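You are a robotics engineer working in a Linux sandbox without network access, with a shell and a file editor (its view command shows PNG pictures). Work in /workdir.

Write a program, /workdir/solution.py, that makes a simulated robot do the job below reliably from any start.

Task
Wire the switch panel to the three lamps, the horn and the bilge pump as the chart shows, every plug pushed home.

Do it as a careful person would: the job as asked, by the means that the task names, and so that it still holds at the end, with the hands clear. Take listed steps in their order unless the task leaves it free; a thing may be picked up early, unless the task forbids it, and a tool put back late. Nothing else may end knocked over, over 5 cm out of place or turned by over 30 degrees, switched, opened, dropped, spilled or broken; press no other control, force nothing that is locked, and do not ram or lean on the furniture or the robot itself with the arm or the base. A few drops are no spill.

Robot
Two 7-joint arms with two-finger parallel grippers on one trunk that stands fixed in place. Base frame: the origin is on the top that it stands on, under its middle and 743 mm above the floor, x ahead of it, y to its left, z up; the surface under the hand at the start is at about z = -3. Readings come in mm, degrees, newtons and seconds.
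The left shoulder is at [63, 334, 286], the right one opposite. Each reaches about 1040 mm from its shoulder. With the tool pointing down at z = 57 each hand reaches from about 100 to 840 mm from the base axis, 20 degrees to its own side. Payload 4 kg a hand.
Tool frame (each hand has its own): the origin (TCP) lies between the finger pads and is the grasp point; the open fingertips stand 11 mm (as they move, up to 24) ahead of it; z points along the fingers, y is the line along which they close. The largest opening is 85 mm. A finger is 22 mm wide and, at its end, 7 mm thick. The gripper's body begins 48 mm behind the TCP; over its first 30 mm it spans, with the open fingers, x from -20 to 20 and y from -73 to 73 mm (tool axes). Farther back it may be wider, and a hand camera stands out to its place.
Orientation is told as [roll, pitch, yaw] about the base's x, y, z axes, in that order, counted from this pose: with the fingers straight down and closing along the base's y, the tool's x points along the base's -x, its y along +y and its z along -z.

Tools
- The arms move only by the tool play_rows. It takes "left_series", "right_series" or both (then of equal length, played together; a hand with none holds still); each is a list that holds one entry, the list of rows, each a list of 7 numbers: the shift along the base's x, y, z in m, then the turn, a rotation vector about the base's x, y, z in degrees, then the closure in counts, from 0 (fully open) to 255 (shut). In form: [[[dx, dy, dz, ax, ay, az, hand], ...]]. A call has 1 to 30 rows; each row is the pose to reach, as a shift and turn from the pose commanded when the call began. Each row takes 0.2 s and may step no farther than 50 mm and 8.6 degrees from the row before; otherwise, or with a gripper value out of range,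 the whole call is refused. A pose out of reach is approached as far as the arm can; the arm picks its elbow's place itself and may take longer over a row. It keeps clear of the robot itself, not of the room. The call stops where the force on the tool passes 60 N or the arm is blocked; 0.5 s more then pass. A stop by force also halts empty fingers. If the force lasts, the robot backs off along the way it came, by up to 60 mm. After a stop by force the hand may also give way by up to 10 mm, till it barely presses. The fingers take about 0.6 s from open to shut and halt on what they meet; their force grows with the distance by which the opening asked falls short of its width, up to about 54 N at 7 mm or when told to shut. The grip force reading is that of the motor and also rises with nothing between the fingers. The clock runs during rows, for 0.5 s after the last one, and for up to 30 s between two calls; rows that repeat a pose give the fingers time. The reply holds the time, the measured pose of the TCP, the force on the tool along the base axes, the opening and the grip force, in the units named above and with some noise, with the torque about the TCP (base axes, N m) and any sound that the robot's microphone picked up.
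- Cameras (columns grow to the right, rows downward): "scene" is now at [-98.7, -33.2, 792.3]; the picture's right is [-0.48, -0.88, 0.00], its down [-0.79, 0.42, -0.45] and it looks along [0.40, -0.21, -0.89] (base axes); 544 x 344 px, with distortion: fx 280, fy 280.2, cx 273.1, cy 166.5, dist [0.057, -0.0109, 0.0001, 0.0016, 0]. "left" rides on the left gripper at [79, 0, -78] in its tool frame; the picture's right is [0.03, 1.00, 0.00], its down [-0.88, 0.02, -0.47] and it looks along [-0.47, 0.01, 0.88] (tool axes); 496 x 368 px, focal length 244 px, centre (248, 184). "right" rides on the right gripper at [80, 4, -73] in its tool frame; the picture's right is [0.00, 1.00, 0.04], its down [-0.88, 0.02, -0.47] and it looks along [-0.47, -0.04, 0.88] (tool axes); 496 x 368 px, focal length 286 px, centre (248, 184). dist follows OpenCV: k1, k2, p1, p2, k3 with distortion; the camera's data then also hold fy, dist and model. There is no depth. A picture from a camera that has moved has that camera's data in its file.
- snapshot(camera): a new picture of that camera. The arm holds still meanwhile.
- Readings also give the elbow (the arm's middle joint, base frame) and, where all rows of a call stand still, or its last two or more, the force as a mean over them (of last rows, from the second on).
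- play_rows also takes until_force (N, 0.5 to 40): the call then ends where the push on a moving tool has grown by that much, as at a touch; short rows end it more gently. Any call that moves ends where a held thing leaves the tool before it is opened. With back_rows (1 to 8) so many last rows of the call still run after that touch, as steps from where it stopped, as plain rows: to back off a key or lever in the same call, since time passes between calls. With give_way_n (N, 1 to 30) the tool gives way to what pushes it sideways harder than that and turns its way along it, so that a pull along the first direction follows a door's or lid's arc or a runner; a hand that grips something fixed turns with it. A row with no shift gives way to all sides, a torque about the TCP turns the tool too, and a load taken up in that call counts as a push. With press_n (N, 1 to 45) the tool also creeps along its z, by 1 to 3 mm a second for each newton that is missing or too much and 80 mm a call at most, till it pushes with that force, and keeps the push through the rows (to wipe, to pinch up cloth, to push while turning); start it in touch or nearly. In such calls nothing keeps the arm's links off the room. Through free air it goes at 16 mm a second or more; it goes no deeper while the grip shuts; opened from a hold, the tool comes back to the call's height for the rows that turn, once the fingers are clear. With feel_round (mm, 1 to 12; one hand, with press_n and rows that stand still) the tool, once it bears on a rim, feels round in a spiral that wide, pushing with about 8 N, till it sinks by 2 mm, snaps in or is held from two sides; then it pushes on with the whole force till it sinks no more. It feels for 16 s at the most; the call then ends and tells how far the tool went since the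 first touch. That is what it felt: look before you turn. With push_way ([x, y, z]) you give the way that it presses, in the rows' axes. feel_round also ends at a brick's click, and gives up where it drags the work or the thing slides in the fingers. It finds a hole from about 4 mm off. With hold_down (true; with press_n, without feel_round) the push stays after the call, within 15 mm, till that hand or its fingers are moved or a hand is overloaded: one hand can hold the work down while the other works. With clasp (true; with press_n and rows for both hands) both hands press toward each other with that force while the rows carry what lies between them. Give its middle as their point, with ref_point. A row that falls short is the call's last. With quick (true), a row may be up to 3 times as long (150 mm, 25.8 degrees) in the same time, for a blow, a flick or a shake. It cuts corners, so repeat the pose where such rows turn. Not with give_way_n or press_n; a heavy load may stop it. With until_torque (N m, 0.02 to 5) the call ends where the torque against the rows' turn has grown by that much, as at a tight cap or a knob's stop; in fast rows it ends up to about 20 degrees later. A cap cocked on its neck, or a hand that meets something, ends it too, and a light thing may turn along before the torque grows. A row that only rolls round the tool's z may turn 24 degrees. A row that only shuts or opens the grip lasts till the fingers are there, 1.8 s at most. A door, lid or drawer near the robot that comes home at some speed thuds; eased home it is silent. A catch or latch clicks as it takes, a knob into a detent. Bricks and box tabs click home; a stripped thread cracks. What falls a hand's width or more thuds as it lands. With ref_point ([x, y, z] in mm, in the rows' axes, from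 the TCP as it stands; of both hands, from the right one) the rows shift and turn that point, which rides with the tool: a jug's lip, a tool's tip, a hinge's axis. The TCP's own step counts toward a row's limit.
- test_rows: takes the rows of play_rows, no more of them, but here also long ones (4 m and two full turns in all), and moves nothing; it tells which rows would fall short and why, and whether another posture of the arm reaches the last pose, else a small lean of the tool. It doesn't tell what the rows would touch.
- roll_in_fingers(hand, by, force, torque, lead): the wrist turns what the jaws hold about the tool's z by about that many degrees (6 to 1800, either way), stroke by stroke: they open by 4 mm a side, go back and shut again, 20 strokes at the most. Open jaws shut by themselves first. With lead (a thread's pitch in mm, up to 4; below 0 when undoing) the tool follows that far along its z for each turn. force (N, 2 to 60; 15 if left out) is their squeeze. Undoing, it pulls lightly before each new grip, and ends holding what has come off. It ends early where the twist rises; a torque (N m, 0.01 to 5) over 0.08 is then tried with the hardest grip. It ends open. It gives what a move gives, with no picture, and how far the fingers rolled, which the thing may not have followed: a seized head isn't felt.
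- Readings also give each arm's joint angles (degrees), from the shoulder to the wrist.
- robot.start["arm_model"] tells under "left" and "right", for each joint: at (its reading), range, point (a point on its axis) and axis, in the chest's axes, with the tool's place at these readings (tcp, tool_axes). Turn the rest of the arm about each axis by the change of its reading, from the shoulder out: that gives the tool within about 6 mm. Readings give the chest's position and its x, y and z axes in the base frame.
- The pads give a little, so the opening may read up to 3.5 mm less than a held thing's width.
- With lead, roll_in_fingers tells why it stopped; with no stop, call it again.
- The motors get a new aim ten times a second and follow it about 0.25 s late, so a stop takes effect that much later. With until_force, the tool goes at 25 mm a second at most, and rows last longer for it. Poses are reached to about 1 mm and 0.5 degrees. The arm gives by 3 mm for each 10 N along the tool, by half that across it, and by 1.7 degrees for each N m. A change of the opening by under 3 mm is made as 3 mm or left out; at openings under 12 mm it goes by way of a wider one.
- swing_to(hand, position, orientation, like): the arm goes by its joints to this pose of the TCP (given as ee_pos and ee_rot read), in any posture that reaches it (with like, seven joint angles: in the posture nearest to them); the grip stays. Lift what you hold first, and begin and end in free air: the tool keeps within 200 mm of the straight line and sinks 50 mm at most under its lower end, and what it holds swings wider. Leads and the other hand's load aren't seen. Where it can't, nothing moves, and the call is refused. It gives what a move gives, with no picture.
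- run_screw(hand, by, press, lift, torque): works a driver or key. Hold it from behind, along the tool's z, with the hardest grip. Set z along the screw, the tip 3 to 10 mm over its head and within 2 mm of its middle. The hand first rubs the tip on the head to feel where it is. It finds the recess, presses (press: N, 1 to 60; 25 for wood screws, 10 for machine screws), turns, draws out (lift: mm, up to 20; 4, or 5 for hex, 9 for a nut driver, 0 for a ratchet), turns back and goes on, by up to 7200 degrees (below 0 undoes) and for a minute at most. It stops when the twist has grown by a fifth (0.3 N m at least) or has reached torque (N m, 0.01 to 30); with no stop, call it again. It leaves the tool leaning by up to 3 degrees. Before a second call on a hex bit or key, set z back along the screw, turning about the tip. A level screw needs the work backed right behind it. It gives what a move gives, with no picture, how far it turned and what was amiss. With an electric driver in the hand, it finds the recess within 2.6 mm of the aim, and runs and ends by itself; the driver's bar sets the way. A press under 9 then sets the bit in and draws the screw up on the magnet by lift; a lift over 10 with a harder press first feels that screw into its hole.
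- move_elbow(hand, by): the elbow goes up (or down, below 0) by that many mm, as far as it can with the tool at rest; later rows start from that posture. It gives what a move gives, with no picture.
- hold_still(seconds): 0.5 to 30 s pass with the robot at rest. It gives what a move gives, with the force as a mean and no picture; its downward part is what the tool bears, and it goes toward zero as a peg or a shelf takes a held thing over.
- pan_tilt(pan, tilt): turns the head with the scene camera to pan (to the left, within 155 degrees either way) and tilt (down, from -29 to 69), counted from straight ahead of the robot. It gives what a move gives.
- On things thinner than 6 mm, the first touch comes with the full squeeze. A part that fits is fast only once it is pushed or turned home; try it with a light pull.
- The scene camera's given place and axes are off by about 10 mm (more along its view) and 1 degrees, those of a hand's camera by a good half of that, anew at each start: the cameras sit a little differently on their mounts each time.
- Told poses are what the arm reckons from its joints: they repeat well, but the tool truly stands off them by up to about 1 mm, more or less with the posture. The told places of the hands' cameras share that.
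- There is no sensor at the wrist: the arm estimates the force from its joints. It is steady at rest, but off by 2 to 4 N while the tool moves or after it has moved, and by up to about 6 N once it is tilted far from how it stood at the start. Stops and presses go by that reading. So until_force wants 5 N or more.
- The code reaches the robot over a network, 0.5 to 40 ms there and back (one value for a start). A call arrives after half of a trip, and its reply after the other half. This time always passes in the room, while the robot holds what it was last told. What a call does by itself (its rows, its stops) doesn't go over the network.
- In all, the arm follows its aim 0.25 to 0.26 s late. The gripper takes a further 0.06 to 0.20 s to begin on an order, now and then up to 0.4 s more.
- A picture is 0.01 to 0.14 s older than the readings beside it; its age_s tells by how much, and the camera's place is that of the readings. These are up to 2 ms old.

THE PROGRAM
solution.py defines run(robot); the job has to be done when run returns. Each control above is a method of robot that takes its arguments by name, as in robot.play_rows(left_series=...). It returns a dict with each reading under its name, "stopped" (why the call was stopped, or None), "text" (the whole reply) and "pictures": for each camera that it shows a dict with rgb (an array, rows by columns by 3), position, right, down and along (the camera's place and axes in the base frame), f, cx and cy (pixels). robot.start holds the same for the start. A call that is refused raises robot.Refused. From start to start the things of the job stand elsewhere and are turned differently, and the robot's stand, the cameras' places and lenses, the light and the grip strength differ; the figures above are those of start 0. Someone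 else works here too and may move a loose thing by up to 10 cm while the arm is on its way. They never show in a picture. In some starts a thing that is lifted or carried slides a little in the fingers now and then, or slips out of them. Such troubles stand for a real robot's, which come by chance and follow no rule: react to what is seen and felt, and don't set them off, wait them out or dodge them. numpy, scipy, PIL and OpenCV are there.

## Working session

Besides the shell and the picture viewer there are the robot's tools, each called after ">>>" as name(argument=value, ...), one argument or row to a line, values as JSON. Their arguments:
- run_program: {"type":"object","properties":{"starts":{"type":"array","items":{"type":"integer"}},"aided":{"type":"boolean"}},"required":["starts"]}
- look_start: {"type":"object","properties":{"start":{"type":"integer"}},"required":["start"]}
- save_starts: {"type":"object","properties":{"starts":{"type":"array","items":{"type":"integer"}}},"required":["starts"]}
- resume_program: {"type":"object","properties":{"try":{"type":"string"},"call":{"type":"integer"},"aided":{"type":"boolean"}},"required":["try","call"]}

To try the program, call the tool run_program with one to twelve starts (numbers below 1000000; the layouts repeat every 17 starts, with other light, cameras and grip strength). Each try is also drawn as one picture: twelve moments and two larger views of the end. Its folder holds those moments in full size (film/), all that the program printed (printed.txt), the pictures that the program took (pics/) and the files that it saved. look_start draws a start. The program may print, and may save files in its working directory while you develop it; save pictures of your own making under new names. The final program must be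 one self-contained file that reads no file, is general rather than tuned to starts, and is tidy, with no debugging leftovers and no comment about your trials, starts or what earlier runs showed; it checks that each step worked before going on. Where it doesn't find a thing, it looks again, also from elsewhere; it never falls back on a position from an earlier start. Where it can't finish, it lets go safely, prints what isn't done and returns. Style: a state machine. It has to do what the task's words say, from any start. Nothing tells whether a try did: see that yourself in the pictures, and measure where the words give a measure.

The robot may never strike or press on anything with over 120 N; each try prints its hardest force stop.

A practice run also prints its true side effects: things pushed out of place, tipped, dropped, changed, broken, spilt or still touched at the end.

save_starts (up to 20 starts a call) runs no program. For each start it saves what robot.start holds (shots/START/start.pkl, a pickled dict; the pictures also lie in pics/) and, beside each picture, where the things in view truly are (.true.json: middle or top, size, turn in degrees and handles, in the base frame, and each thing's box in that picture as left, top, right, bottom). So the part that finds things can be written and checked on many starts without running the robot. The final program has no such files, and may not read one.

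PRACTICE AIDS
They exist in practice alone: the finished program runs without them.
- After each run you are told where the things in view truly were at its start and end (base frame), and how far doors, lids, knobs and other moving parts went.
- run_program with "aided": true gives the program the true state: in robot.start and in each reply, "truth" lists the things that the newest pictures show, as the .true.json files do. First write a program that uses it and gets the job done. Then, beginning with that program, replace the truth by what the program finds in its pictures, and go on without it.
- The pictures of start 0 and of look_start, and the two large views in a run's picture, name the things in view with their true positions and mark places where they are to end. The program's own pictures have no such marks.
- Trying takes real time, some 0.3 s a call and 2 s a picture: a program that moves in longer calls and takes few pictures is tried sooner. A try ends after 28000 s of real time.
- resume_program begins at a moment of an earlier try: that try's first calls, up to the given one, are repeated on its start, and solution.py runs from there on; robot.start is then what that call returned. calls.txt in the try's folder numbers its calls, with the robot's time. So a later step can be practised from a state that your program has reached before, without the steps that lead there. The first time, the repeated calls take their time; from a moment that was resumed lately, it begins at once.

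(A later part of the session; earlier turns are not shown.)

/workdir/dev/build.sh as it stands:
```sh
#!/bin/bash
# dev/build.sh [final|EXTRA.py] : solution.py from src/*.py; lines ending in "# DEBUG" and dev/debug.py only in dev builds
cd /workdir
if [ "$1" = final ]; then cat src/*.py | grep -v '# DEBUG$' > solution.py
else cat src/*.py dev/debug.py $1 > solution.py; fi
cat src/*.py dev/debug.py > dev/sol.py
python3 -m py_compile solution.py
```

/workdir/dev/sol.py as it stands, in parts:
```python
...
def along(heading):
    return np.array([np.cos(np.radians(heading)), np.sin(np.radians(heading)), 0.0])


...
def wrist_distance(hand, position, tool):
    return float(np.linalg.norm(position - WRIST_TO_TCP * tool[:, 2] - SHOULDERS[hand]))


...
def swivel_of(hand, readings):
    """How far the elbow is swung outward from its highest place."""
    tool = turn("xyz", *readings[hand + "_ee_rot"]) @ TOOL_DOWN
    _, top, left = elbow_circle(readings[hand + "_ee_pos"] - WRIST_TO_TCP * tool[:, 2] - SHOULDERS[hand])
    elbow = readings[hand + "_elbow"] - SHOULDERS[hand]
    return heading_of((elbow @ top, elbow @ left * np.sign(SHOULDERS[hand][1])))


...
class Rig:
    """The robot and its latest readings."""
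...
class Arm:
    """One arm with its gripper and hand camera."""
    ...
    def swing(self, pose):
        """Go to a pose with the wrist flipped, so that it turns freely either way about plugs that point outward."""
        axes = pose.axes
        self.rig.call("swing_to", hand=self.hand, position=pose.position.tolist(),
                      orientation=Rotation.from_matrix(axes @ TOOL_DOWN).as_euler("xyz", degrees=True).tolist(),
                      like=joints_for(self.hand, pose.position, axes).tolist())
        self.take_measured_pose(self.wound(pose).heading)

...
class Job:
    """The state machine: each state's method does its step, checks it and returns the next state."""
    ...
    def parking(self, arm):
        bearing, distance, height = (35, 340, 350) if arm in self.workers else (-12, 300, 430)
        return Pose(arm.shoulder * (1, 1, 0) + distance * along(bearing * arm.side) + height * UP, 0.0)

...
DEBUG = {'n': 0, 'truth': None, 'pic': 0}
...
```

```bash
cd /workdir && cat src/60_plan*
```

```text
# ---------------------------------------------------------------------------- planning

CORD_LENGTH, CORD_WIDTH = 330.0, 2 * CORD_RADIUS + 2
GRIP_DEPTH, HOVER = 18.5, 58.0
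SETTLING = (-1.0, 0.0, 0.7)  # How a plug shifts as the pads close on it, in tool axes.
LOOP_MARGIN = 30.0  # A plug this far from a wired lead's loop lies free.
# Places of the fingers along a plug: those that leave its front free to go home, and those that only move it.
FIRM_OFFSETS, LOOSE_OFFSETS = (-4.0, 0.0, -8.0, -12.0), (-4.0, 2.0, 8.0, 14.0, -10.0, -15.0, -19.0)
LEANS = sorted(itertools.product(range(-32, 33, 4), (0, -5, 5, -10, 10, -20, 20, -30, 30)),
               key=lambda lean: np.hypot(1.5 * lean[0], lean[1]))


@dataclass
class Grip:
    """A way to take a plug, or a piece of cord given in the form of a plug."""
    arm: Arm
    plug: Plug
    pose: Pose
    gap: float
    cost: float
    width: float

    @property
    def on_cord(self):
        return self.width == CORD_WIDTH

    @property
    def hold(self):
        return (self.plug.position - self.pose.position) @ self.pose.axes * (1, 0, 1)


@dataclass
class Move:
    """What to do next: a grip, and the socket to take the plug to or else the place to leave it at."""
    cost: float
    grip: Grip
    socket: int = None
    place: Plug = None


def distance_to(points, places):
    """How far each place is from the nearest of the points, as seen from above."""
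    return cKDTree(points[:, :2]).query(places[..., :2])[0]


def gripper_points(pose, gap):
    """Points along the edges of the gripper's solids."""
    solids = np.array(gripper_solids(pose.position, pose.axes, gap))
    shares = np.linspace(0, 1, 8)[:, None, None, None]
    return np.vstack([solids[0], (solids[1:, :4] * shares + solids[1:, 4:] * (1 - shares)).reshape(-1, 3)])


def meets_board(board, pose, gap, filled=()):
    """Whether the gripper would touch the board or the plugs in the `filled` sockets."""
    x, y, z = board.local(gripper_points(pose, gap)).T
    steps = ((PLANK[0][0] - 1.5, PLANK[2][1] + 2), (-1.5, BLOCK_TOP * board.scale + 3), (36, 122))
    beside = (y > PLANK[1][0]) & (y < PLANK[1][1])
    at_plug = (np.abs(y[:, None] - board.socket_ys()[list(filled)]) < 14).any(axis=1)
    return any((beside & (x > front) & (z < top)).any() for front, top in steps) or (
        at_plug & (x > -42) & (z < SOCKET_HEIGHT + 12)).any()


def carrying(plug, hold, roll, pitch):
    """The tool's pose that puts a held plug here; `hold` is the plug's middle in the tool frame."""
    return Pose(plug.position - tool_axes(plug.heading, roll, pitch) @ hold, plug.heading, roll, pitch)


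def roll_at(arm, board, plug, hold, pitch):
    """The least roll with which the arm brings a held plug to this place, or None."""
    for roll in sorted(range(-48, 49, 3), key=abs):
        pose = carrying(plug, hold, roll, pitch)
        if all(arm.reaches(pose.shifted(by * along(plug.heading))) for by in (6, -22)):
            return None if meets_board(board, pose, 26.0) else roll
    return None


class Planner:
    """Chooses the next move from a survey, avoiding grips like those that were `tried` before or got `snagged`."""

    def __init__(self, survey, arms, wiring, filled, tried, snagged):
        self.survey, self.board, self.arms = survey, survey.board, arms
        self.wiring, self.filled, self.tried, self.snagged = wiring, filled, tried, snagged
        self.cords = {colour: self.cord_points(colour, (3, 11, 19, 27, 35)) for colour in COLOURS}
        self.ends = survey.plugs + [end for colour in COLOURS for end in self.hidden_end(colour)]

    def count(self, colour):
        """How many of a lead's plugs are home."""
        return list(self.filled.values()).count(colour)

    def outside_loop(self, colour, points):
        """How far points lie outside the patch of table that a lead hangs over once it is wired."""
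        ends = self.board.socket_ys()[list(self.wiring[colour])]
        sag = 0.4 * np.sqrt(max(CORD_LENGTH ** 2 - np.ptp(ends) ** 2, 0))
        x, y, _ = np.moveaxis(self.board.local(points), -1, 0)
        return np.maximum(BOOT_END - BODY_END - sag - x, np.abs(y - ends.mean()) - np.ptp(ends) / 2)

    def seated(self, colour):
        return [seat(self.board, colour, socket) for socket in self.wiring[colour] if socket in self.filled]

    def cord_points(self, colour, heights):
        points = np.vstack([grid[self.survey.agreed(colour, grid) > 0.6] for grid in map(self.survey.layer, heights)])
        return points[self.board.local(points)[:, 0] < PLANK[0][0] - 8]

    def known(self, colour):
        return [plug for plug in self.survey.plugs if plug.colour == colour] + self.seated(colour)

    def along_cord(self, plug):
        """Points of a plug's cord, and how far along the cord each lies from the plug."""
        points = self.cord_points(plug.colour, (CORD_RADIUS, 8, 14, 20, 27, 35))
        for known in self.known(plug.colour):
            points = points[np.linalg.norm((points - known.position)[:, :2], axis=1) > -BOOT_END]
        points = np.vstack([plug.boot, points[::1 + len(points) // 1500]])
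        hops = distance_matrix(points[:, :2], points[:, :2]) + 0.01
        ways = csgraph.dijkstra(hops * (1 + 2 * ramp(hops, 8, 30)), indices=0)
        return points[1:], ways[1:]

    def hidden_end(self, colour):
        """The likeliest place of a plug that is not seen, if any: where its colour lies thick at the cord's far end."""
        known = self.known(colour)
        if len(known) == 2:
            return []
        if known:
            points, ways = self.along_cord(known[0])
        else:
            points = self.cord_points(colour, (CORD_RADIUS, 8, 14))
            ways = CORD_LENGTH + self.board.local(points)[:, 0]
        thickness = (distance_matrix(points, points) < 10).sum(axis=1)
        order = np.argsort((np.minimum(ways, CORD_LENGTH) + 3 * thickness) * (ways < 1.6 * CORD_LENGTH))
        return [Plug(colour, point, self.board.heading) for point in points[order[-1:]]]

    def obstacles(self, plug, width):
        """Points about a plug or a piece of cord: those the fingers must miss, and cords that they may press on."""
        local = np.moveaxis(np.mgrid[3:49:5, -36:34:1.5, -33:34:1.5], 0, -1)[..., (1, 2, 0)]
        points = np.append(plug.position[:2], self.board.origin[2]) + local @ turn("z", plug.heading).T
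        others = [other for other in self.survey.plugs if other is not plug]
        known = plug.solids(width / 2 + 3) + [other.solids(BODY_HALF + 1)[0] for other in others]
        low, high = points[:3], points[3:]
        cords = [low[self.survey.agreed("taken", low, without=known) > 0.6]]
        cords += [high[self.survey.agreed(colour, high) > 0.5] for colour in set(self.filled.values()) - {plug.colour}]
        hard = [np.zeros((0, 3))] + [other.surface() for other in others]
        return np.vstack(hard + cords if width == CORD_WIDTH else hard), np.vstack(cords)

    def covered(self, plug):
        """Whether a plug is hidden or another lead's cord runs over it."""
        if not plug.likeness:
            return True
        top = plug.world(box(np.arange(-12, 13, 1.5), np.arange(-4.5, 5, 1.5), (BODY_HALF,)))
        over = top + np.arange(2, 30, 4)[:, None, None] * UP
        return any((self.survey.agreed(colour, over) > 0.7).sum() > 5
                   and any((sight.at(colour, top[None]) > 0.8).sum() > 5 for sight in self.survey.sights)
                   for colour in COLOURS if colour != plug.colour)

    def placement(self, arm, plug, width, offsets, lean, obstacles):
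        """The best grip with the tool at this lean, or None where the fingers find no room."""
        roll, pitch = lean[0], lean[1] + plug.pitch
        axes, grips = tool_axes(plug.heading, roll, pitch), []
        floors, overreach = ((0.8,), -0.5) if width == CORD_WIDTH else ((1.8, 2 * CORD_RADIUS + 0.6), 2.0)

        def clearance(points, tcp, gap):
            x, y, z = ((points - tcp) @ axes).T
            above = finger_reach(gap) - z
            return np.maximum(np.abs(x) - 11, np.abs(y) - gap / 2 - 7 - 0.12 * above)[above > -3].min(initial=8.0)

        for offset, left, right in itertools.product(offsets, (7.0, 4.5, 2.5), (7.0, 4.5, 2.5)):
            gap = width + left + right
            middle = plug.position + offset * plug.frame[:, 0] + (left - right) / 2 * axes[:, 1]
            room = middle[2] - self.board.origin[2] - np.abs(axes[2, :2]) @ (11, gap / 2 + 7)
            depths = [max(GRIP_DEPTH, finger_reach(width) + (room - floor) / axes[2, 2]) for floor in floors]
            hard, soft = (clearance(points, middle - depths[0] * axes[:, 2], gap) for points in obstacles)
            depth = depths[-1 if soft < 1 else 0]
            tcp = middle - depth * axes[:, 2]
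            if hard > 0 and depth < finger_reach(width) + overreach:
                cost = (1.2 / (hard + 1) + 0.7 * ramp(soft, 4, -8) + 0.8 / left + 0.8 / right
                        + abs(offset - offsets[0]) / 15 + np.hypot(1.5 * lean[0], lean[1]) / 25
                        + self.bad_record(arm, tcp, plug.colour, width) + wrist_distance(arm.hand, tcp, axes) / 2000)
                grips.append(Grip(arm, plug, Pose(tcp, plug.heading, roll, pitch), gap, cost, width))
        return next((grip for grip in sorted(grips, key=lambda grip: grip.cost)
                     if not meets_board(self.board, grip.pose, grip.gap, self.filled) and arm.reaches(grip.pose)), None)

    def bad_record(self, arm, position, colour, width):
        """The cost of repeating a grip that has not helped; a snag counts less once its lead has been moved."""
        distances = [(np.linalg.norm(position - grip.pose.position), grip.arm) for grip in self.tried]
        latest = next((grip for grip in reversed(self.tried) if grip.plug.colour == colour), None)
        snags = [grip for grip in self.snagged if grip.plug.colour == colour and grip.width == width]
        return (sum((1.5 * (distance < 5) + (distance < 30)) * (1 if by is arm else 0.6) for distance, by in distances)
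                + sum(3 if grip is latest else 1 for grip in snags))

    def best_grip(self, arm, plug, width, offsets, obstacles, suits=lambda pitch: True):
        """The grip with the least lean that the arm reaches and whose pitch suits what is to follow."""
        def free(lean):
            poses = [carrying(plug, (offset, 0, GRIP_DEPTH + 2), *lean) for offset in (min(offsets), max(offsets))]
            return any(arm.reaches(pose) and not meets_board(self.board, pose, width + 5) for pose in poses)

        leans = (lean for lean in LEANS if suits(lean[1]) and free(lean))
        grips = (self.placement(arm, plug, width, offsets, lean, obstacles) for lean in itertools.islice(leans, 3))
        return min(filter(None, grips), key=lambda grip: grip.cost, default=None)

    def blockers(self, socket, plug):
        """The other loose plugs that lie under a socket's plug."""
        place = (-25, self.board.socket_ys()[socket])
        return [other for other in self.survey.plugs
                if other is not plug and (np.abs(self.board.local(other.position)[:2] - place) < (40, 34)).all()]

    def in_the_way(self, colour):
        """The loose plugs that a lead would bury if it were wired now."""
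        return [end for end in self.ends
                if end.colour != colour and self.outside_loop(colour, end.position) < LOOP_MARGIN]

    def loops_round(self, plug):
        """The wired leads whose loops enclose a plug or piece of cord, but for those that its lead was laid over."""
        order = list(self.filled.values())
        later = order[order.index(plug.colour):] if plug.colour in order else order
        cords = {colour: self.board.local(self.cords[colour]) - self.board.local(plug.position) for colour in later
                 if self.count(colour) == 2 and self.outside_loop(colour, plug.position) < LOOP_MARGIN}
        return {colour for colour, cord in cords.items() if ((cord[:, 0] < 0) & (np.abs(cord[:, 1]) < 6)).sum() > 3}

    def spans(self, colour, socket):
        """Whether a socket lies between the two sockets of a lead."""
        ys = self.board.socket_ys()
        return np.prod(ys[list(self.wiring[colour])] - ys[socket]) < 0

    def fenced_in(self, plug):
        """Whether a plug lies under a wired lead's loop which it or its twin has yet to leave."""
        sockets = set(self.wiring[plug.colour]) - set(self.filled)
        return not all(self.spans(colour, socket) for colour in self.loops_round(plug) for socket in sockets)

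    def buried(self, plug):
        return self.covered(plug) or self.fenced_in(plug)

    def order_cost(self, plug, socket):
        """How much it hinders the rest of the job to take this plug to this socket now."""
        ys = self.board.socket_ys()
        other_socket = sum(self.wiring[plug.colour]) - socket
        for place, cost in ((socket, -12.0), (other_socket, np.inf)):
            if sits_in(self.board, plug, place):
                return cost
        cost = 8.0 * len(self.blockers(socket, plug)) + 6.0 * self.fenced_in(plug) + 20.0 * self.covered(plug)
        if other_socket in self.filled:
            return cost - 6
        twin = next((end for end in self.ends if end.colour == plug.colour and end is not plug), None)
        if twin is None or self.buried(twin) or self.fenced_in(plug):
            cost += 12.0
        if twin:
            # The cord must not cross itself, and the twin must not end up under this plug.
            side = np.sign(ys[socket] - ys[other_socket])
            ahead = plug.frame[:, 0] + twin.frame[:, 0] + 0.5 * along(self.board.heading)
            cost += 5.0 * ramp(np.cross(ahead, plug.position - twin.position)[2] * side, 20, -20)
            cost += 5.0 * ramp((ys[socket] - self.board.local(twin.position)[1]) * side, 130, 20)
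        crossed = sum((self.outside_loop(plug.colour, cord) < 0).sum() > 20
                      for colour, cord in self.cords.items() if colour != plug.colour and not self.count(colour))
        return cost + crossed + 9.0 * len(self.in_the_way(plug.colour))

    def wiring_moves(self, plug, obstacles):
        width, hold = 2 * BODY_HALF * self.board.scale, (FIRM_OFFSETS[0], 0, GRIP_DEPTH)
        for socket, arm in itertools.product(set(self.wiring[plug.colour]) - set(self.filled), self.arms):
            target = seat(self.board, plug.colour, socket)
            rolls = functools.cache(functools.partial(roll_at, arm, self.board, target, hold))
            grip = self.best_grip(arm, plug, width, FIRM_OFFSETS, obstacles, lambda pitch: rolls(pitch) is not None)
            if grip and abs(grip.pose.roll) <= 16:
                roll = roll_at(arm, self.board, target, grip.hold + SETTLING, grip.pose.pitch - plug.pitch)
                if roll is not None:
                    yield Move(grip.cost + abs(roll) / 25 + self.order_cost(plug, socket), grip, socket)

    def taken(self):
        """The points of the table that are under a lead or out of sight."""
        grid = self.survey.layer(5.0)
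        return grid[np.max([self.survey.agreed("taken", grid + z * UP, 1.0) for z in (-2, 5, 15, 25)], axis=0) > 0.6]

    def place_costs(self, plug, places):
        """How badly each place suits for leaving a plug: it should be near, free and clear of the others' loops."""
        cord, ways = self.along_cord(plug)
        half = np.vstack([cord[ways < CORD_LENGTH / 2], plug.surface()])
        twins = [twin for twin in self.known(plug.colour) if np.linalg.norm(twin.position - plug.position) > 10]
        own = np.vstack([half, cord] + [twin.surface() for twin in twins])
        others, staying = (self.taken[distance_to(points, self.taken) > 9] for points in (own, half))
        shifts, depth = places - plug.position, -self.board.local(places)[:, 0]
        way = np.linalg.norm(shifts @ turn("z", self.board.heading) * (1, 1.6, 0), axis=1)
        crossings = (distance_to(others, half[::1 + len(half) // 40, None] + shifts) < 9).mean(axis=0)
        costs = (way / 120 + 4 * (way < 35) + 8 * ramp(depth, 130, 55) + 2 * ramp(depth, 220, 320)
                 + 5 * ramp(distance_to(staying, places), 32, 12) + 1.5 * ramp(crossings, 0, 0.1))
        for colour in set(COLOURS) - {plug.colour}:
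            costs += (5 + self.count(colour)) * ramp(self.outside_loop(colour, places), 2 * LOOP_MARGIN, LOOP_MARGIN)
        for twin in twins:
            away = plug.frame[:, 1] * np.sign((plug.position - twin.position) @ plug.frame[:, 1])
            costs += 2 * ramp((places - twin.position) @ away, 60, 0) * (self.count(plug.colour) == 0)
            costs += 8 * ramp(np.linalg.norm(places - twin.boot, axis=1), CORD_LENGTH - 90, CORD_LENGTH - 40)
        return costs

    def setting_aside(self, grip):
        """The move that leaves a gripped plug where it can be taken again with ease, or None."""
        places = self.survey.layer(BODY_HALF * self.board.scale, 8.0).reshape(-1, 3)
        costs = self.place_costs(grip.plug, places)
        headings = self.board.heading + np.arange(-45.0, 46.0, 15.0)
        costs = costs[:, None] + np.abs(wrap(headings - grip.plug.heading)) / 90
        for best, turned in zip(*np.unravel_index(np.argsort(costs, axis=None)[:4000], costs.shape)):
            place = Plug(grip.plug.colour, places[best], headings[turned])
            pose = carrying(place, grip.hold, 0, grip.pose.pitch - grip.plug.pitch)
            if all(map(grip.arm.reaches, [pose] + [Pose(pose.position, pose.heading + by) for by in (-12, 12)])):
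                return Move(costs[best, turned], grip, place=place)
        return None

    def shifting_moves(self, plug, obstacles, cost):
        for arm in self.arms:
            grip = self.best_grip(arm, plug, 2 * BODY_HALF * self.board.scale, LOOSE_OFFSETS, obstacles)
            move = grip and self.setting_aside(grip)
            if move:
                yield replace(move, cost=cost + 0.7 * grip.cost + 0.5 * (move.cost - 1.5))

    def cord_pieces(self, end):
        """Straight pieces of the cord of a lead's end, each with its distance along the cord from that end."""
        points, ways = self.along_cord(end)
        usable = np.linalg.norm((points - end.position)[:, :2], axis=1) > 28
        for twin in self.seated(end.colour):
            usable &= np.linalg.norm(points - twin.position, axis=1) > 70 + 3 * self.board.local(points)[:, 2]
        points, ways = points[usable], ways[usable]
        tried = []
        for index in np.argsort(ways):
            point = points[index]
            if len(tried) == 24:
                break
            if any(np.linalg.norm((point - place)[:2]) < 14 for place in tried):
                continue
            tried.append(point)
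            near = points[np.linalg.norm((points - point)[:, :2], axis=1) < 14]
            middle = near.mean(axis=0)
            if len(near) >= 8 and np.linalg.norm((middle - point)[:2]) < 4:
                line = np.linalg.svd((near - middle)[:, :2])[2][0]
                heading = self.board.heading + float(wrap(2 * (heading_of(line) - self.board.heading))) / 2
                middle[2] = max(middle[2] - 8, self.board.origin[2] + CORD_RADIUS)
                yield Plug(end.colour, middle, heading), ways[index]

    def tugging_moves(self, end, cost):
        """Moves that draw a lead's end away from where it is hemmed in or hidden, by a free piece of its cord."""
        others = [points for colour, points in self.cords.items() if colour != end.colour and self.count(colour)]
        others = np.vstack(others + [self.board.origin])
        lengths = np.arange(10.0, 151.0, 5.0)
        wanted = np.clip(self.board.local(end.position)[0] + 200, 50, lengths[-1])
        for piece, way in self.cord_pieces(end):
            paths = piece.position + turn("z", np.arange(0, 360, 20))[:, None, :, 0] * lengths[:, None]
            depth = -self.board.local(paths)[..., 0]
            free = (distance_to(others, paths) > 19) & (depth > 55) & (depth < 320)
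            for twin in self.seated(end.colour):
                slack = max(0.8 * (CORD_LENGTH - way), np.linalg.norm(piece.position - twin.boot))
                free &= np.linalg.norm(paths - twin.boot, axis=-1) < slack
            drawn = np.linalg.norm(paths - end.boot, axis=-1) - np.linalg.norm(piece.position - end.boot)
            gains = np.cumprod(free, axis=1) * (drawn + depth - depth[:, 0].mean()) / 2
            gains = (np.minimum(gains, wanted) - 0.05 * lengths).ravel()
            if gains.max() < 20:
                continue
            places = paths.reshape(-1, 3)
            obstacles = self.obstacles(piece, CORD_WIDTH)
            effort = cost + way / 100 + 8 * bool(self.loops_round(piece))
            for arm in self.arms:
                grip = self.best_grip(arm, piece, CORD_WIDTH, (0.0,), obstacles)
                for index in np.argsort(-gains)[:(gains >= 20).sum()] if grip else ():
                    if arm.reaches(grip.pose.shifted(places[index] - piece.position)):
                        yield Move(effort + grip.cost + 2 * (1 - gains[index] / wanted), grip,
                                   place=replace(piece, position=places[index]))
                        break

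    def unplugging_moves(self, colour, cost):
        """Moves that take a half-wired lead off the board again, so that it can be freed."""
        width, hold = 2 * BODY_HALF * self.board.scale, np.array([FIRM_OFFSETS[0], 0, GRIP_DEPTH])
        for plug, arm in itertools.product(self.seated(colour), self.arms):
            roll = roll_at(arm, self.board, plug, hold, 0)
            if roll is not None:
                grip = Grip(arm, plug, carrying(plug, hold, roll, 0), width + 12, 0.0, width)
                move = self.setting_aside(grip)
                if move:
                    record = self.bad_record(arm, grip.pose.position, colour, width)
                    yield replace(move, cost=cost + abs(roll) / 25 + record / 2)

    def next_move(self, active):
        """The cheapest move; changing from the `active` arm costs a little."""
        moves, to_clear = [], []
        obstacles = {id(plug): self.obstacles(plug, 2 * BODY_HALF * self.board.scale) for plug in self.survey.plugs}
        for plug in self.ends:
            begun = self.count(plug.colour) > 0
            direct = list(self.wiring_moves(plug, obstacles[id(plug)])) if plug.likeness else []
            moves += direct
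            if self.buried(plug) or min((move.grip.cost for move in direct), default=np.inf) > 3:
                to_clear.append((-2.5 if begun else 3.5, plug))
            elif begun:
                to_clear += [(-2.5, other) for other in self.blockers(direct[0].socket, plug)]
            else:
                others = self.in_the_way(plug.colour)
                to_clear += [(2.0 + len(others), other) for other in others]
        cleared = set()
        for cost, plug in sorted(to_clear, key=lambda entry: entry[0]):
            cost += 0.5 * max(sum(grip.plug.colour == plug.colour for grip in self.tried) - 2, 0)
            if id(plug) not in cleared and all(cost < move.cost for move in moves):
                cleared.add(id(plug))
                if not self.buried(plug):
                    moves += self.shifting_moves(plug, obstacles[id(plug)], cost)
                if all(cost + 1.5 < move.cost for move in moves):
                    moves += self.tugging_moves(plug, cost + 0.5)
                    moves += self.unplugging_moves(plug.colour, cost + 8.0)
        log_moves(self, moves)  # DEBUG
        return min(moves, key=lambda move: move.cost + 0.15 * (move.grip.arm is not active), default=None)
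```

```bash
cd /workdir && ls runs/028_start219221 && ls runs/028_start219221/pics | tail -8 && sed -n '330,454p' runs/028_start219221/calls.txt | cut -c1-220
```

```text
calls.txt
film
film.png
pics
printed.txt
solution.py
463_left.json
463_left.png
465_left.json
465_left.png
467_left.json
467_left.png
469_left.json
469_left.png
330 563.4 s play_rows
331 565.5 s play_rows
332 567.1 s move_elbow
333 567.8 s play_rows
334 567.8 s snapshot
335 568.7 s play_rows
336 571.2 s play_rows
337 572.3 s play_rows
338 575.0 s play_rows
339 575.8 s play_rows
340 584.2 s play_rows
341 585.8 s move_elbow
342 594.2 s play_rows
343 596.7 s play_rows
344 598.3 s play_rows
345 599.0 s play_rows
346 599.7 s play_rows
347 600.4 s play_rows
348 601.3 s play_rows
349 602.2 s play_rows
350 607.7 s play_rows
351 608.6 s play_rows
352 609.5 s play_rows
353 610.4 s play_rows
354 611.3 s play_rows
355 612.2 s play_rows
356 613.3 s play_rows
357 616.2 s play_rows
358 617.6 s move_elbow
359 619.4 s play_rows
360 619.4 s snapshot
361 621.1 s play_rows
362 621.1 s snapshot
363 622.6 s play_rows
364 622.6 s snapshot
365 624.3 s move_elbow
366 626.5 s play_rows
367 626.5 s snapshot
368 630.0 s move_elbow
369 632.9 s play_rows
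370 635.0 s play_rows
371 635.7 s play_rows
372 638.6 s play_rows
373 640.7 s play_rows
374 642.8 s play_rows
375 644.9 s play_rows
376 646.2 s move_elbow
377 648.4 s play_rows
378 649.1 s move_elbow
379 650.0 s play_rows
380 650.9 s move_elbow
381 651.9 s play_rows
382 653.0 s move_elbow
383 653.7 s play_rows
384 654.6 s move_elbow
385 656.7 s play_rows
386 658.7 s move_elbow
387 660.8 s play_rows
388 662.9 s play_rows
389 665.0 s play_rows
390 667.0 s play_rows
391 667.0 s snapshot
392 669.0 s play_rows
393 669.0 s snapshot
394 670.6 s play_rows
395 670.6 s snapshot
396 672.1 s move_elbow
397 673.6 s play_rows
398 673.6 s snapshot
399 679.0 s play_rows
400 681.9 s play_rows
401 684.0 s play_rows
402 686.1 s play_rows
403 687.5 s move_elbow
404 689.6 s play_rows
405 690.5 s move_elbow
406 691.5 s play_rows
407 692.3 s move_elbow
408 693.0 s play_rows
409 694.1 s move_elbow
410 696.4 s play_rows
411 698.6 s move_elbow
412 700.9 s play_rows
413 703.0 s play_rows
414 705.3 s play_rows
415 707.2 s play_rows
416 707.2 s snapshot
417 708.7 s play_rows
418 708.7 s snapshot
419 710.4 s play_rows
420 710.4 s snapshot
421 712.1 s play_rows
422 712.1 s snapshot
423 717.5 s play_rows
424 719.6 s play_rows
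425 722.0 s play_rows
426 724.1 s play_rows
427 725.5 s move_elbow
428 727.8 s play_rows
429 728.6 s move_elbow
430 730.0 s play_rows
431 730.8 s move_elbow
432 731.5 s play_rows
433 732.4 s move_elbow
434 733.1 s play_rows
435 734.0 s move_elbow
436 736.1 s play_rows
437 738.1 s move_elbow
438 739.0 s play_rows
439 740.7 s move_elbow
440 741.4 s play_rows
441 742.2 s play_rows
442 742.9 s play_rows
443 743.6 s play_rows
444 744.3 s play_rows
445 745.0 s play_rows
446 745.7 s play_rows
447 746.5 s play_rows
448 747.2 s play_rows
449 747.9 s play_rows
450 748.6 s play_rows
451 749.3 s play_rows
452 750.0 s play_rows
453 750.7 s play_rows
454 751.5 s play_rows
```

View /workdir/runs/028_start219221/film.png

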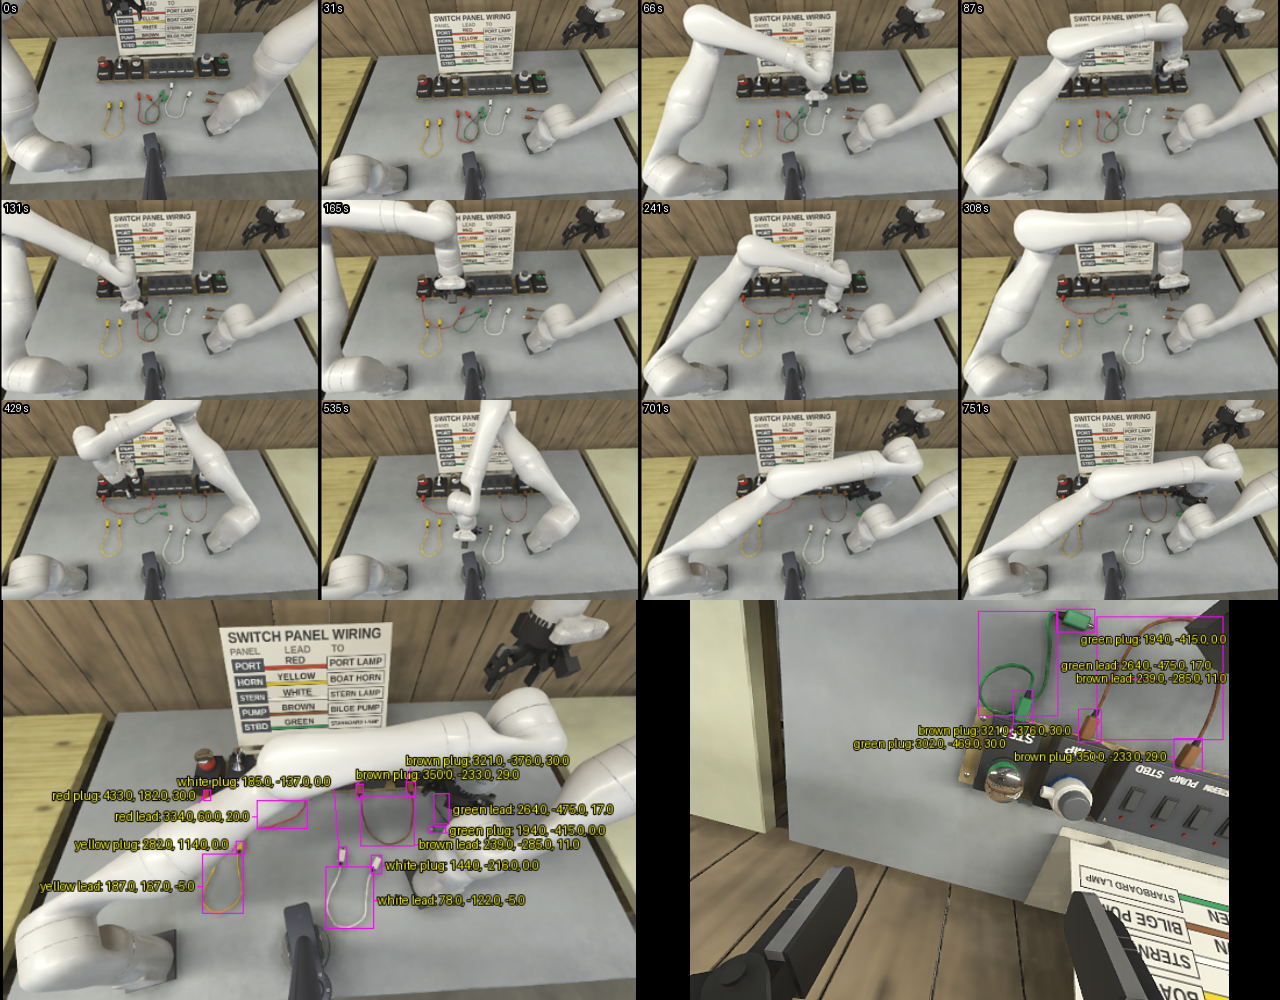

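View /workdir/runs/028_start330327/film.png

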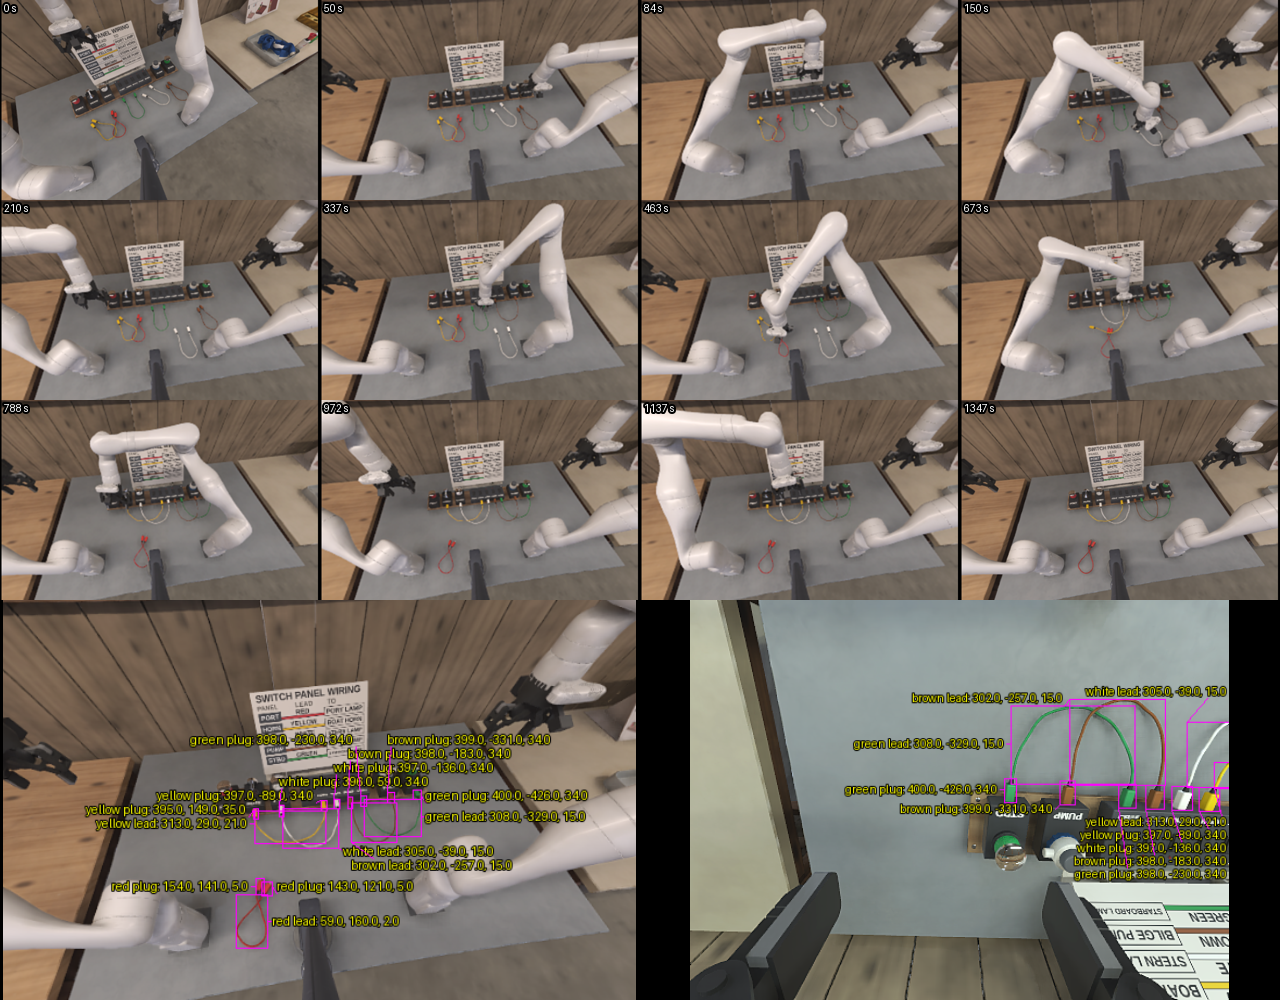

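```bash
cd /workdir && cat dev/debug.py && cat dev/replay.py && cat dev/ev.py && cat dev/top.py && ls runs/028_start330327/pics | wc -l && cat runs/028_start330327/pics/$(ls runs/028_start330327/pics | grep json | tail -1)
```

```text
import pickle as _pickle, time as _time, os as _os, dataclasses as _dc
np.set_printoptions(precision=1, suppress=True, linewidth=200)
DEBUG = {'n': 0, 'truth': None, 'pic': 0}
def log(*a):
    if DEBUG.get('live'):
        with open('log.txt', 'a') as f: print(*a, file=f)
    elif DEBUG.get('echo'): print(*a)
def plain(o):
    if _dc.is_dataclass(o): return {'__cls': type(o).__name__, **{k: plain(v) for k, v in vars(o).items()}}
    if isinstance(o, dict): return {k: plain(v) for k, v in o.items()}
    if isinstance(o, (list, tuple)): return type(o)(plain(v) for v in o)
    return o
def unplain(o):
    if isinstance(o, dict):
        d = {k: unplain(v) for k, v in o.items() if k != '__cls'}
        if '__cls' in o:
            c = globals()[o['__cls']]; x = c.__new__(c); x.__dict__.update(d); return x
        return d
    if isinstance(o, (list, tuple)): return type(o)(unplain(v) for v in o)
    return o
def keep(tag, **k):
    if DEBUG.get('live'):
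        with open('kept.pkl', 'ab') as f: _pickle.dump(plain(dict(tag=tag, n=DEBUG['n'], truth=DEBUG['truth'], **k)), f)
def kept(run):
    out = []
    with open(f'{run}/kept.pkl', 'rb') as f:
        while True:
            try: out.append(unplain(_pickle.load(f)))
            except (EOFError, _pickle.UnpicklingError): return out
def trace_call(control, a, r):
    DEBUG['n'] += 1
    if r.get('truth'): DEBUG['truth'] = r['truth']
    if 'clock' not in r: return
    h = a.get('hand') or ('left' if 'left_series' in a else 'right')
    extra = {k: v for k, v in r.items() if 'heard' in k or 'went' in k or 'reach' in k}
    log(f"   #{DEBUG['n']} t{r['clock']} {control[:5]} {h[0]}", r[h+'_ee_pos'], r[h+'_ee_rot'], 'F', r[h+'_contact_force'], 'g', r[h+'_finger_gap'],
        'q', ','.join(str(int(x)) for x in r[h+'_joint angles']), 'sw', int(swivel_of(h, r)),
        [k for k in a if 'series' not in k and control == 'play_rows'] or '', (r['stopped'] or '')[:110], extra or '')
def _P(b, p): return f"{p.colour[0]}({','.join(str(int(round(x))) for x in b.local(p.position))} h{wrap(p.heading-b.heading):.0f} p{p.pitch:.0f} L{p.likeness:.2f})"
def _true(p):
    T = [t for t in DEBUG['truth'] or [] if t['name'] == p.colour + ' plug']
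    if not T: return ''
    t = min(T, key=lambda t: np.linalg.norm(t['centre'] - p.position))
    return f"true-est {(t['centre'] - p.position) @ turn('z', p.heading)} yaw {wrap(t['yaw'] + 90 - p.heading):.0f} tilt {t.get('tilt')}"
def _M(b, m):
    g = m.grip
    return (f"{m.cost:.1f} {g.arm.hand[0]} {_P(b, g.plug)} w{g.width:.0f} a{(g.pose.position + 20 * g.pose.axes[:, 2] - g.plug.position) @ g.plug.frame[:, 0]:.0f} g{g.gap:.0f} r{g.pose.roll:.0f} p{g.pose.pitch:.0f} c{g.cost:.1f} -> "
            + (str(m.socket) if m.place is None else _P(b, m.place)))
def log_moves(pl, moves):
    log(' plugs', *[_P(pl.board, p) for p in pl.survey.plugs]); DEBUG['moves'] = moves
def log_move(job): log(' MOVE', _M(job.board, job.move))
def log_fit(job, p): log(' fit', _P(job.board, p), _true(p))
def log_held(job, sight):
    a = job.arm; p = Plug(job.move.grip.plug.colour, a.position + a.axes @ job.hold, job.board.heading)
    f = fit_plug([sight], job.board, p, (2.0, 0, 0, 0, 0))
    log(' held', job.hold, 'seen dx %.1f L%.2f' % ((f.position - p.position) @ p.frame[:, 0], f.likeness), _true(p))
    keep('held', view=sight.view, plug=p, board=job.board)
def _G(g): return replace(g, arm=g.arm.hand)
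def keep_survey(job, sights):
    keep('survey', views=[s.view for s in sights], board=job.board, filled=job.filled, wiring=job.wiring, tried=[_G(g) for g in job.tried], snagged=[_G(g) for g in job.snagged],
         workers=[a.hand for a in job.workers], mounts=job.mounts, hand=job.arm.hand)
import sys,pickle,time;sys.path.insert(0,'dev')
from sol import *
import sol
from types import SimpleNamespace as NS
_C={}
def planner(run,i,**over):
    if run not in _C: _C[run]=[k for k in kept('runs/'+run) if k['tag']=='survey']
    k={**_C[run][i],**over};b=k['board']
    rig=Rig(NS(start=pickle.load(open('shots/0/start.pkl','rb'))));arms=[Arm(rig,h) for h in k['workers']]
    O=[Sight(v,b) for v in k['views']]
    return Planner(Survey(O,b,[seat(b,c,s) for s,c in k['filled'].items()]),arms,k['wiring'],k['filled'],*[[replace(g,arm=next(a for a in arms if a.hand==g.arm)) for g in k.get(n,[])] for n in ('tried','snagged')]),k
if __name__=='__main__':
    for a in sys.argv[1:]:
        r,i=a.split(':');P,k=planner(r,int(i));t=time.time();P.next_move(P.arms[0]);print(a,'%.1fs'%(time.time()-t),sorted(k['filled']),len(P.survey.plugs))
        for m in sorted(DEBUG['moves'],key=lambda m:m.cost)[:2]:print('   ',sol._M(P.board,m))
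import sys,re,glob
# dev/ev.py RUNPREFIX : clean moves as colour+socket, others in full with their move number and survey index
for d in sorted(glob.glob(f'runs/{sys.argv[1]}'+('' if '_' in sys.argv[1] else '_*'))):
    T=open(d+'/log.txt').read().split(' MOVE');print('\n=='+d[5:],*re.findall('TROUBLE.*',T[0]),end=' ');sv=T[0].count('SURVEY\n')
    for n,t in enumerate(T[1:],1):
        h=t.split('\n')[0];W=[x.replace(' {}','').strip() for x in re.findall(' way left (.*)',t)];X=re.findall('TROUBLE (?:the )?(.*)',t)
        if not X and len(W)==2 and W[1].endswith(' snap'): print(h.split()[2][0]+h.split()[-1],end=' ')
        else:
            X=[f'!{x}'+(f' x{X.count(x)}' if X.count(x)>1 else '') for x in dict.fromkeys(X)]
            print(re.sub(' +',' ',f'\n  m{n} s{sv-1}'+h.replace(' p0 L0.00','')+' '+' '.join(re.findall(r' held.*true-est (.*)',t)+W+X)),end='\n  ')
        sv+=t.count('SURVEY\n')
print()
import sys; sys.path.insert(0,'dev')
from sol import *
# dev/top.py RUN:I,J,K [RUN:I..] [y0 y1] -> view/sv.png : top-down mosaics of surveys
def mosaic(k,y0,y1,c,depth=400):
    b=k['board'];G=b.world(lattice((10,y1,8),(-c,0,0),(0,-c,0),int(depth/c),int((y1-y0)/c)));best=np.full(G.shape[:2],1e9);im=np.zeros(G.shape,np.uint8)
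    for v in k['views']:
        ok=v.sample((~v.outline(gripper_solids(v.tcp,v.tool,v.gap,2)[1:])).astype(np.float32),G)>0.99
        d=np.where(ok,np.linalg.norm((G-v.position)[...,:2],axis=-1),2e9);m=d<best;im[m]=v.sample(v.rgb,G)[m];best[m]=d[m]
    return im
def sheet(I):
    n=min(len(I),1510//I[0].shape[1]);I=I+[0*I[0]]*(-len(I)%n)
    cv2.imwrite('view/sv.png',np.vstack([np.hstack(I[j:j+n]) for j in range(0,len(I),n)])[...,::-1])
if __name__=='__main__':
    A=[a for a in sys.argv[1:] if ':' in a];N=[int(a) for a in sys.argv[1:] if ':' not in a];y0,y1=N or (-330,420);I=[];c=1.25 if y1-y0<500 else 1.5
    for a in A:
        r,ii=a.split(':');K=[k for k in kept('runs/'+r) if k['tag']=='survey']
        for i in map(int,ii.split(',')):
            im=mosaic(K[i],y0,y1,c,360);cv2.putText(im,f'{r[9:]} s{i}',(3,im.shape[0]-5),0,0.6,(0,0,255),2);im[:,-1]=0;I.append(im)
    sheet(I)
422
{"position": [192.2, -311.7, 337.8], "right": [-0.038, 0.9901, -0.1351], "down": [0.9216, 0.087, 0.3781], "along": [0.3862, -0.1101, -0.9159], "f": 274.8, "cx": 248.0, "cy": 184.0, "age_s": 0.016}
```

```bash
cd /workdir
cat > dev/exp_stuck.py <<'EOF'

def run(robot):
    DEBUG['live'] = True
    s = robot.start
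    print(s['text'][:1500])
    if 'pictures' not in s or 'left' not in s['pictures']:
        s['pictures'] = {h: robot.snapshot(camera=h)['pictures'][h] for h in ('left', 'right', 'scene')}
    rig = Rig(robot); arm = Arm(rig, 'left')
    print(arm.pose, arm.strained, swivel_of('left', rig.readings), wrist_distance('left', arm.position, arm.axes))
    for d in ((0,0,.04),(0.04,0,0),(0,.04,0)):
        print(d, robot.test_rows(left_series=[[[*d,0,0,0,0]]])['text'][:400])
EOF
dev/build.sh dev/exp_stuck.py
```

```text
(no output)
```

>>> resume_program(
  try="028_start219221",
  call=441,
)

```text
start 219221: the program ran to its end; ended at 742 s after 6 calls; force stops 0; side effects: none; picture: runs/029_start219221/film.png
truly, at the start (base frame, mm): red lead middle [201.0, -15.0, -2.0]; red plug middle [309.0, 15.0, 0.0], turned -95.0 degrees; red plug middle [289.0, -37.0, 0.0], turned -66.0 degrees; yellow lead middle [187.0, 167.0, -5.0]; yellow plug middle [291.0, 178.0, 0.0], turned -95.0 degrees; yellow plug middle [282.0, 114.0, 0.0], turned -104.0 degrees; white lead middle [209.0, -160.0, -5.0]; white plug middle [331.0, -176.0, 0.0], turned -108.0 degrees; white plug middle [257.0, -257.0, 0.0], turned -134.0 degrees; brown lead middle [167.0, -453.0, -5.0]; brown plug middle [193.0, -347.0, 0.0], turned -27.0 degrees; brown plug middle [235.0, -376.0, 0.0], turned -25.0 degrees; green lead middle [209.0, -47.0, -2.0]; green plug middle [298.0, -112.0, 0.0], turned -135.0 degrees; green plug middle [262.0, -120.0, 0.0], turned -158.0 degrees; wiring chart middle [639.0, -163.0, 153.0], turned -101.0 degrees
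truly, at the end (base frame, mm): red lead middle [334.0, 60.0, 20.0]; red plug middle [433.0, 182.0, 30.0], turned -98.0 degrees; yellow lead middle [187.0, 167.0, -5.0]; yellow plug middle [282.0, 114.0, 0.0], turned -104.0 degrees; white lead middle [78.0, -122.0, -5.0]; white plug middle [185.0, -137.0, 0.0], turned -115.0 degrees; white plug middle [144.0, -216.0, 0.0], turned -134.0 degrees; brown lead middle [239.0, -285.0, 11.0]; brown plug middle [350.0, -233.0, 29.0], turned -101.0 degrees; brown plug middle [321.0, -376.0, 30.0], turned -101.0 degrees; green lead middle [264.0, -475.0, 17.0]; green plug middle [302.0, -469.0, 30.0], turned -101.0 degrees; green plug middle [194.0, -415.0, 0.0], turned -15.0 degrees
clock: 742.2
left_ee_pos: [196.2, -373.5, 170.4]
left_ee_rot: [-4.8, 10.5, 137.6]
left_contact_force: [0.8, 0.7, 0.4]
left_moment: [-0.19, 0.12, -0.18]
left_finger_gap: 84.8
left_grip_force: 0.0
left_joint angles: [73.9, 69.9, -60.5, 26.3, -113.4, -93.7, 126.2]
left_elbow: [177.0, -45.0, 435.9]
left hand out of reach, approached as far as the arm can: row 1 (row 1: the arm would meet the other arm; short by 3.0 mm and 7.0 degrees)
right_ee_pos: [338.3, -524.7, 349.5]
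right_ee_rot: [0.2, 0.1, -0.1]
right_contact_force: [-1.5, -0.6, -1.4]
right_moment: [0.01, -0.2, 0.07]
right_finger_gap: 85.2
right_grip_force: 0.0
right_joint angles: [-89.0, 45.8, -111.7, 93.1, -137.0, -103.1, -18.9]
right_elbow: [50.9, -628.1, 583.0]
left joints allow a turn about the tool's z of: [40.0, 0.0]
chest position: [-0.2, -0.0, 285.7]
chest axes: [[1.0, 0.0, 0.0], [0.0, 1.0, 0.0], [0.0, 0.0, 1.0]]
head pan, tilt: [-14.8, 58.6]
Pose(position=array([ 196.2, -373.5,  170.4]), heading=138.47671425203686, roll=np.float64(-4.719439718573948), pitch=np.float64(10.53612850474123)) False 59.7944735506285 714.1798813967536
(0, 0, 0.04) left hand would fall short: row 1 (row 1: the arm would meet the other arm; short by 40.0 mm and 0.0 degrees; another posture of the arm reaches the last pose)
(0.04, 0, 0) every row is in reach
(0, 0.04, 0) left hand would fall short: row 1 (row 1: the arm would meet the other arm; short by 40.0 mm and 0.0 degrees; another posture of the arm reaches the last pose)
```

```bash
cd /workdir && ls dev && cat dev/inject.py && cat dev/t_fuzz.py && cat > dev/exp_stuck.py <<'EOF'

def run(robot):
    DEBUG['live'] = True
    s = robot.start
    if 'pictures' not in s or 'left' not in s['pictures']:
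        s['pictures'] = {h: robot.snapshot(camera=h)['pictures'][h] for h in ('left', 'right', 'scene')}
    job = Job(robot); arm = job.arms[0]; job.workers = job.arms
    print([ (a, 'ok' if 'every row' in robot.test_rows(left_series=[[[*(0.08*along(a)),0,0,0,0]]])['text'] else '-') for a in range(0,360,30)])
    try:
        arm.swing(job.parking(arm)); print('swung', arm.position, job.rig.readings['clock'], job.rig.readings['stopped'])
    except Trouble as t: print(t)
EOF
dev/build.sh dev/exp_stuck.py
```

```text
build.sh
collect.py
crop.py
data7.py
debug.py
e_elbow.py
ed.py
ev.py
ev.sh
exp_base.py
exp_stuck.py
forces.py
geo.py
inject.py
ins.py
loops.py
mont.py
mv.py
plateau.py
plateau2.py
replay.py
sol.py
sum.py
sv.py
t1.py
t_all.py
t_board.py
t_chart.py
t_chart2.py
t_close.py
t_col.py
t_first.py
t_fuzz.py
t_hue.py
t_lay.py
t_p2.py
t_p3.py
t_plan0.py
t_plug.py
t_rect.py
t_ring.py
t_ringstat.py
t_sight.py
t_stand.py
t_tilt.py
top.py
tugs.py
twins.py
whites.py
x1.py
x2.py

_N = {'release': 0, 'carry': 0, 'push': 0}
_release, _carry, _push = Job.release, Job.carry, Job.push
def _rel(self):
    _N['release'] += 1
    if _N['release'] in (1, 2, 5, 6):
        s = self.rig.sounds; self.rig.sounds = ''; st = self.straight
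        try: _push(self)
        except Trouble: pass
        self.arm.pivot(self.board.sockets()[self.move.socket], st); self.arm.relax()
        log(' INJECT all pushes', self.rig.sounds); self.rig.sounds += s
    if _N['release'] in (3, 7):
        for k in range(14):
            self.arm.nudge(-1.5 * along(self.board.heading))
            if 'pop' in self.rig.sounds: break
        self.arm.relax()
        for k in range(4):
            want = self.way_home() @ along(self.board.heading) - 5.5
            if want > 0.5: self.arm.nudge(want * along(self.board.heading))
        self.arm.relax()
        log(' INJECT left at', self.rig.sounds, self.way_home() @ along(self.board.heading))
    return _release(self)
Job.release = _rel
import sys;sys.path.insert(0,'dev')
from replay import *
import warnings; warnings.simplefilter('error')
for run,i,gone in (('027_start8503',0,['green']),('027_start8503',5,['red','white']),('027_start119065',25,['green']),('027_start119065',13,list(COLOURS)+['taken']),('027_start8503',0,list(COLOURS)+['taken'])):
    P,k=planner(run,i)
    for s in P.survey.sights:
        for c in gone+['bright']*('white' in gone): s.maps[c]=s.maps[c]*0
    b=P.board
    Q=Planner(Survey(P.survey.sights,b,[seat(b,c,s) for s,c in k['filled'].items()]),P.arms,P.wiring,P.filled,P.tried,P.snagged)
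    m=Q.next_move(P.arms[0]);print(run,i,gone,m and sol._M(b,m))
```

>>> resume_program(
  try="028_start219221",
  call=441,
)

```text
start 219221: the program ran to its end; ended at 751 s after 16 calls; force stops 0; side effects: none; picture: runs/030_start219221/film.png
truly, at the start (base frame, mm): red lead middle [201.0, -15.0, -2.0]; red plug middle [309.0, 15.0, 0.0], turned -95.0 degrees; red plug middle [289.0, -37.0, 0.0], turned -66.0 degrees; yellow lead middle [187.0, 167.0, -5.0]; yellow plug middle [291.0, 178.0, 0.0], turned -95.0 degrees; yellow plug middle [282.0, 114.0, 0.0], turned -104.0 degrees; white lead middle [209.0, -160.0, -5.0]; white plug middle [331.0, -176.0, 0.0], turned -108.0 degrees; white plug middle [257.0, -257.0, 0.0], turned -134.0 degrees; brown lead middle [167.0, -453.0, -5.0]; brown plug middle [193.0, -347.0, 0.0], turned -27.0 degrees; brown plug middle [235.0, -376.0, 0.0], turned -25.0 degrees; green lead middle [209.0, -47.0, -2.0]; green plug middle [298.0, -112.0, 0.0], turned -135.0 degrees; green plug middle [262.0, -120.0, 0.0], turned -158.0 degrees; wiring chart middle [639.0, -163.0, 153.0], turned -101.0 degrees
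truly, at the end (base frame, mm): red lead middle [334.0, 60.0, 20.0]; red plug middle [433.0, 182.0, 30.0], turned -98.0 degrees; red plug middle [379.0, -86.0, 30.0], turned -103.0 degrees; yellow lead middle [187.0, 167.0, -5.0]; yellow plug middle [291.0, 178.0, 0.0], turned -95.0 degrees; yellow plug middle [282.0, 114.0, 0.0], turned -104.0 degrees; white lead middle [78.0, -122.0, -5.0]; white plug middle [185.0, -137.0, 0.0], turned -115.0 degrees; white plug middle [144.0, -216.0, 0.0], turned -134.0 degrees; brown lead middle [239.0, -285.0, 11.0]; brown plug middle [350.0, -233.0, 29.0], turned -101.0 degrees; brown plug middle [321.0, -376.0, 30.0], turned -101.0 degrees; green lead middle [264.0, -475.0, 17.0]; green plug middle [302.0, -469.0, 30.0], turned -101.0 degrees; green plug middle [194.0, -415.0, 0.0], turned -15.0 degrees
[(0, 'ok'), (30, 'ok'), (60, 'ok'), (90, '-'), (120, '-'), (150, '-'), (180, '-'), (210, '-'), (240, '-'), (270, '-'), (300, '-'), (330, '-')]
swung [338.7 525.3 350.6] 750.7 None
```

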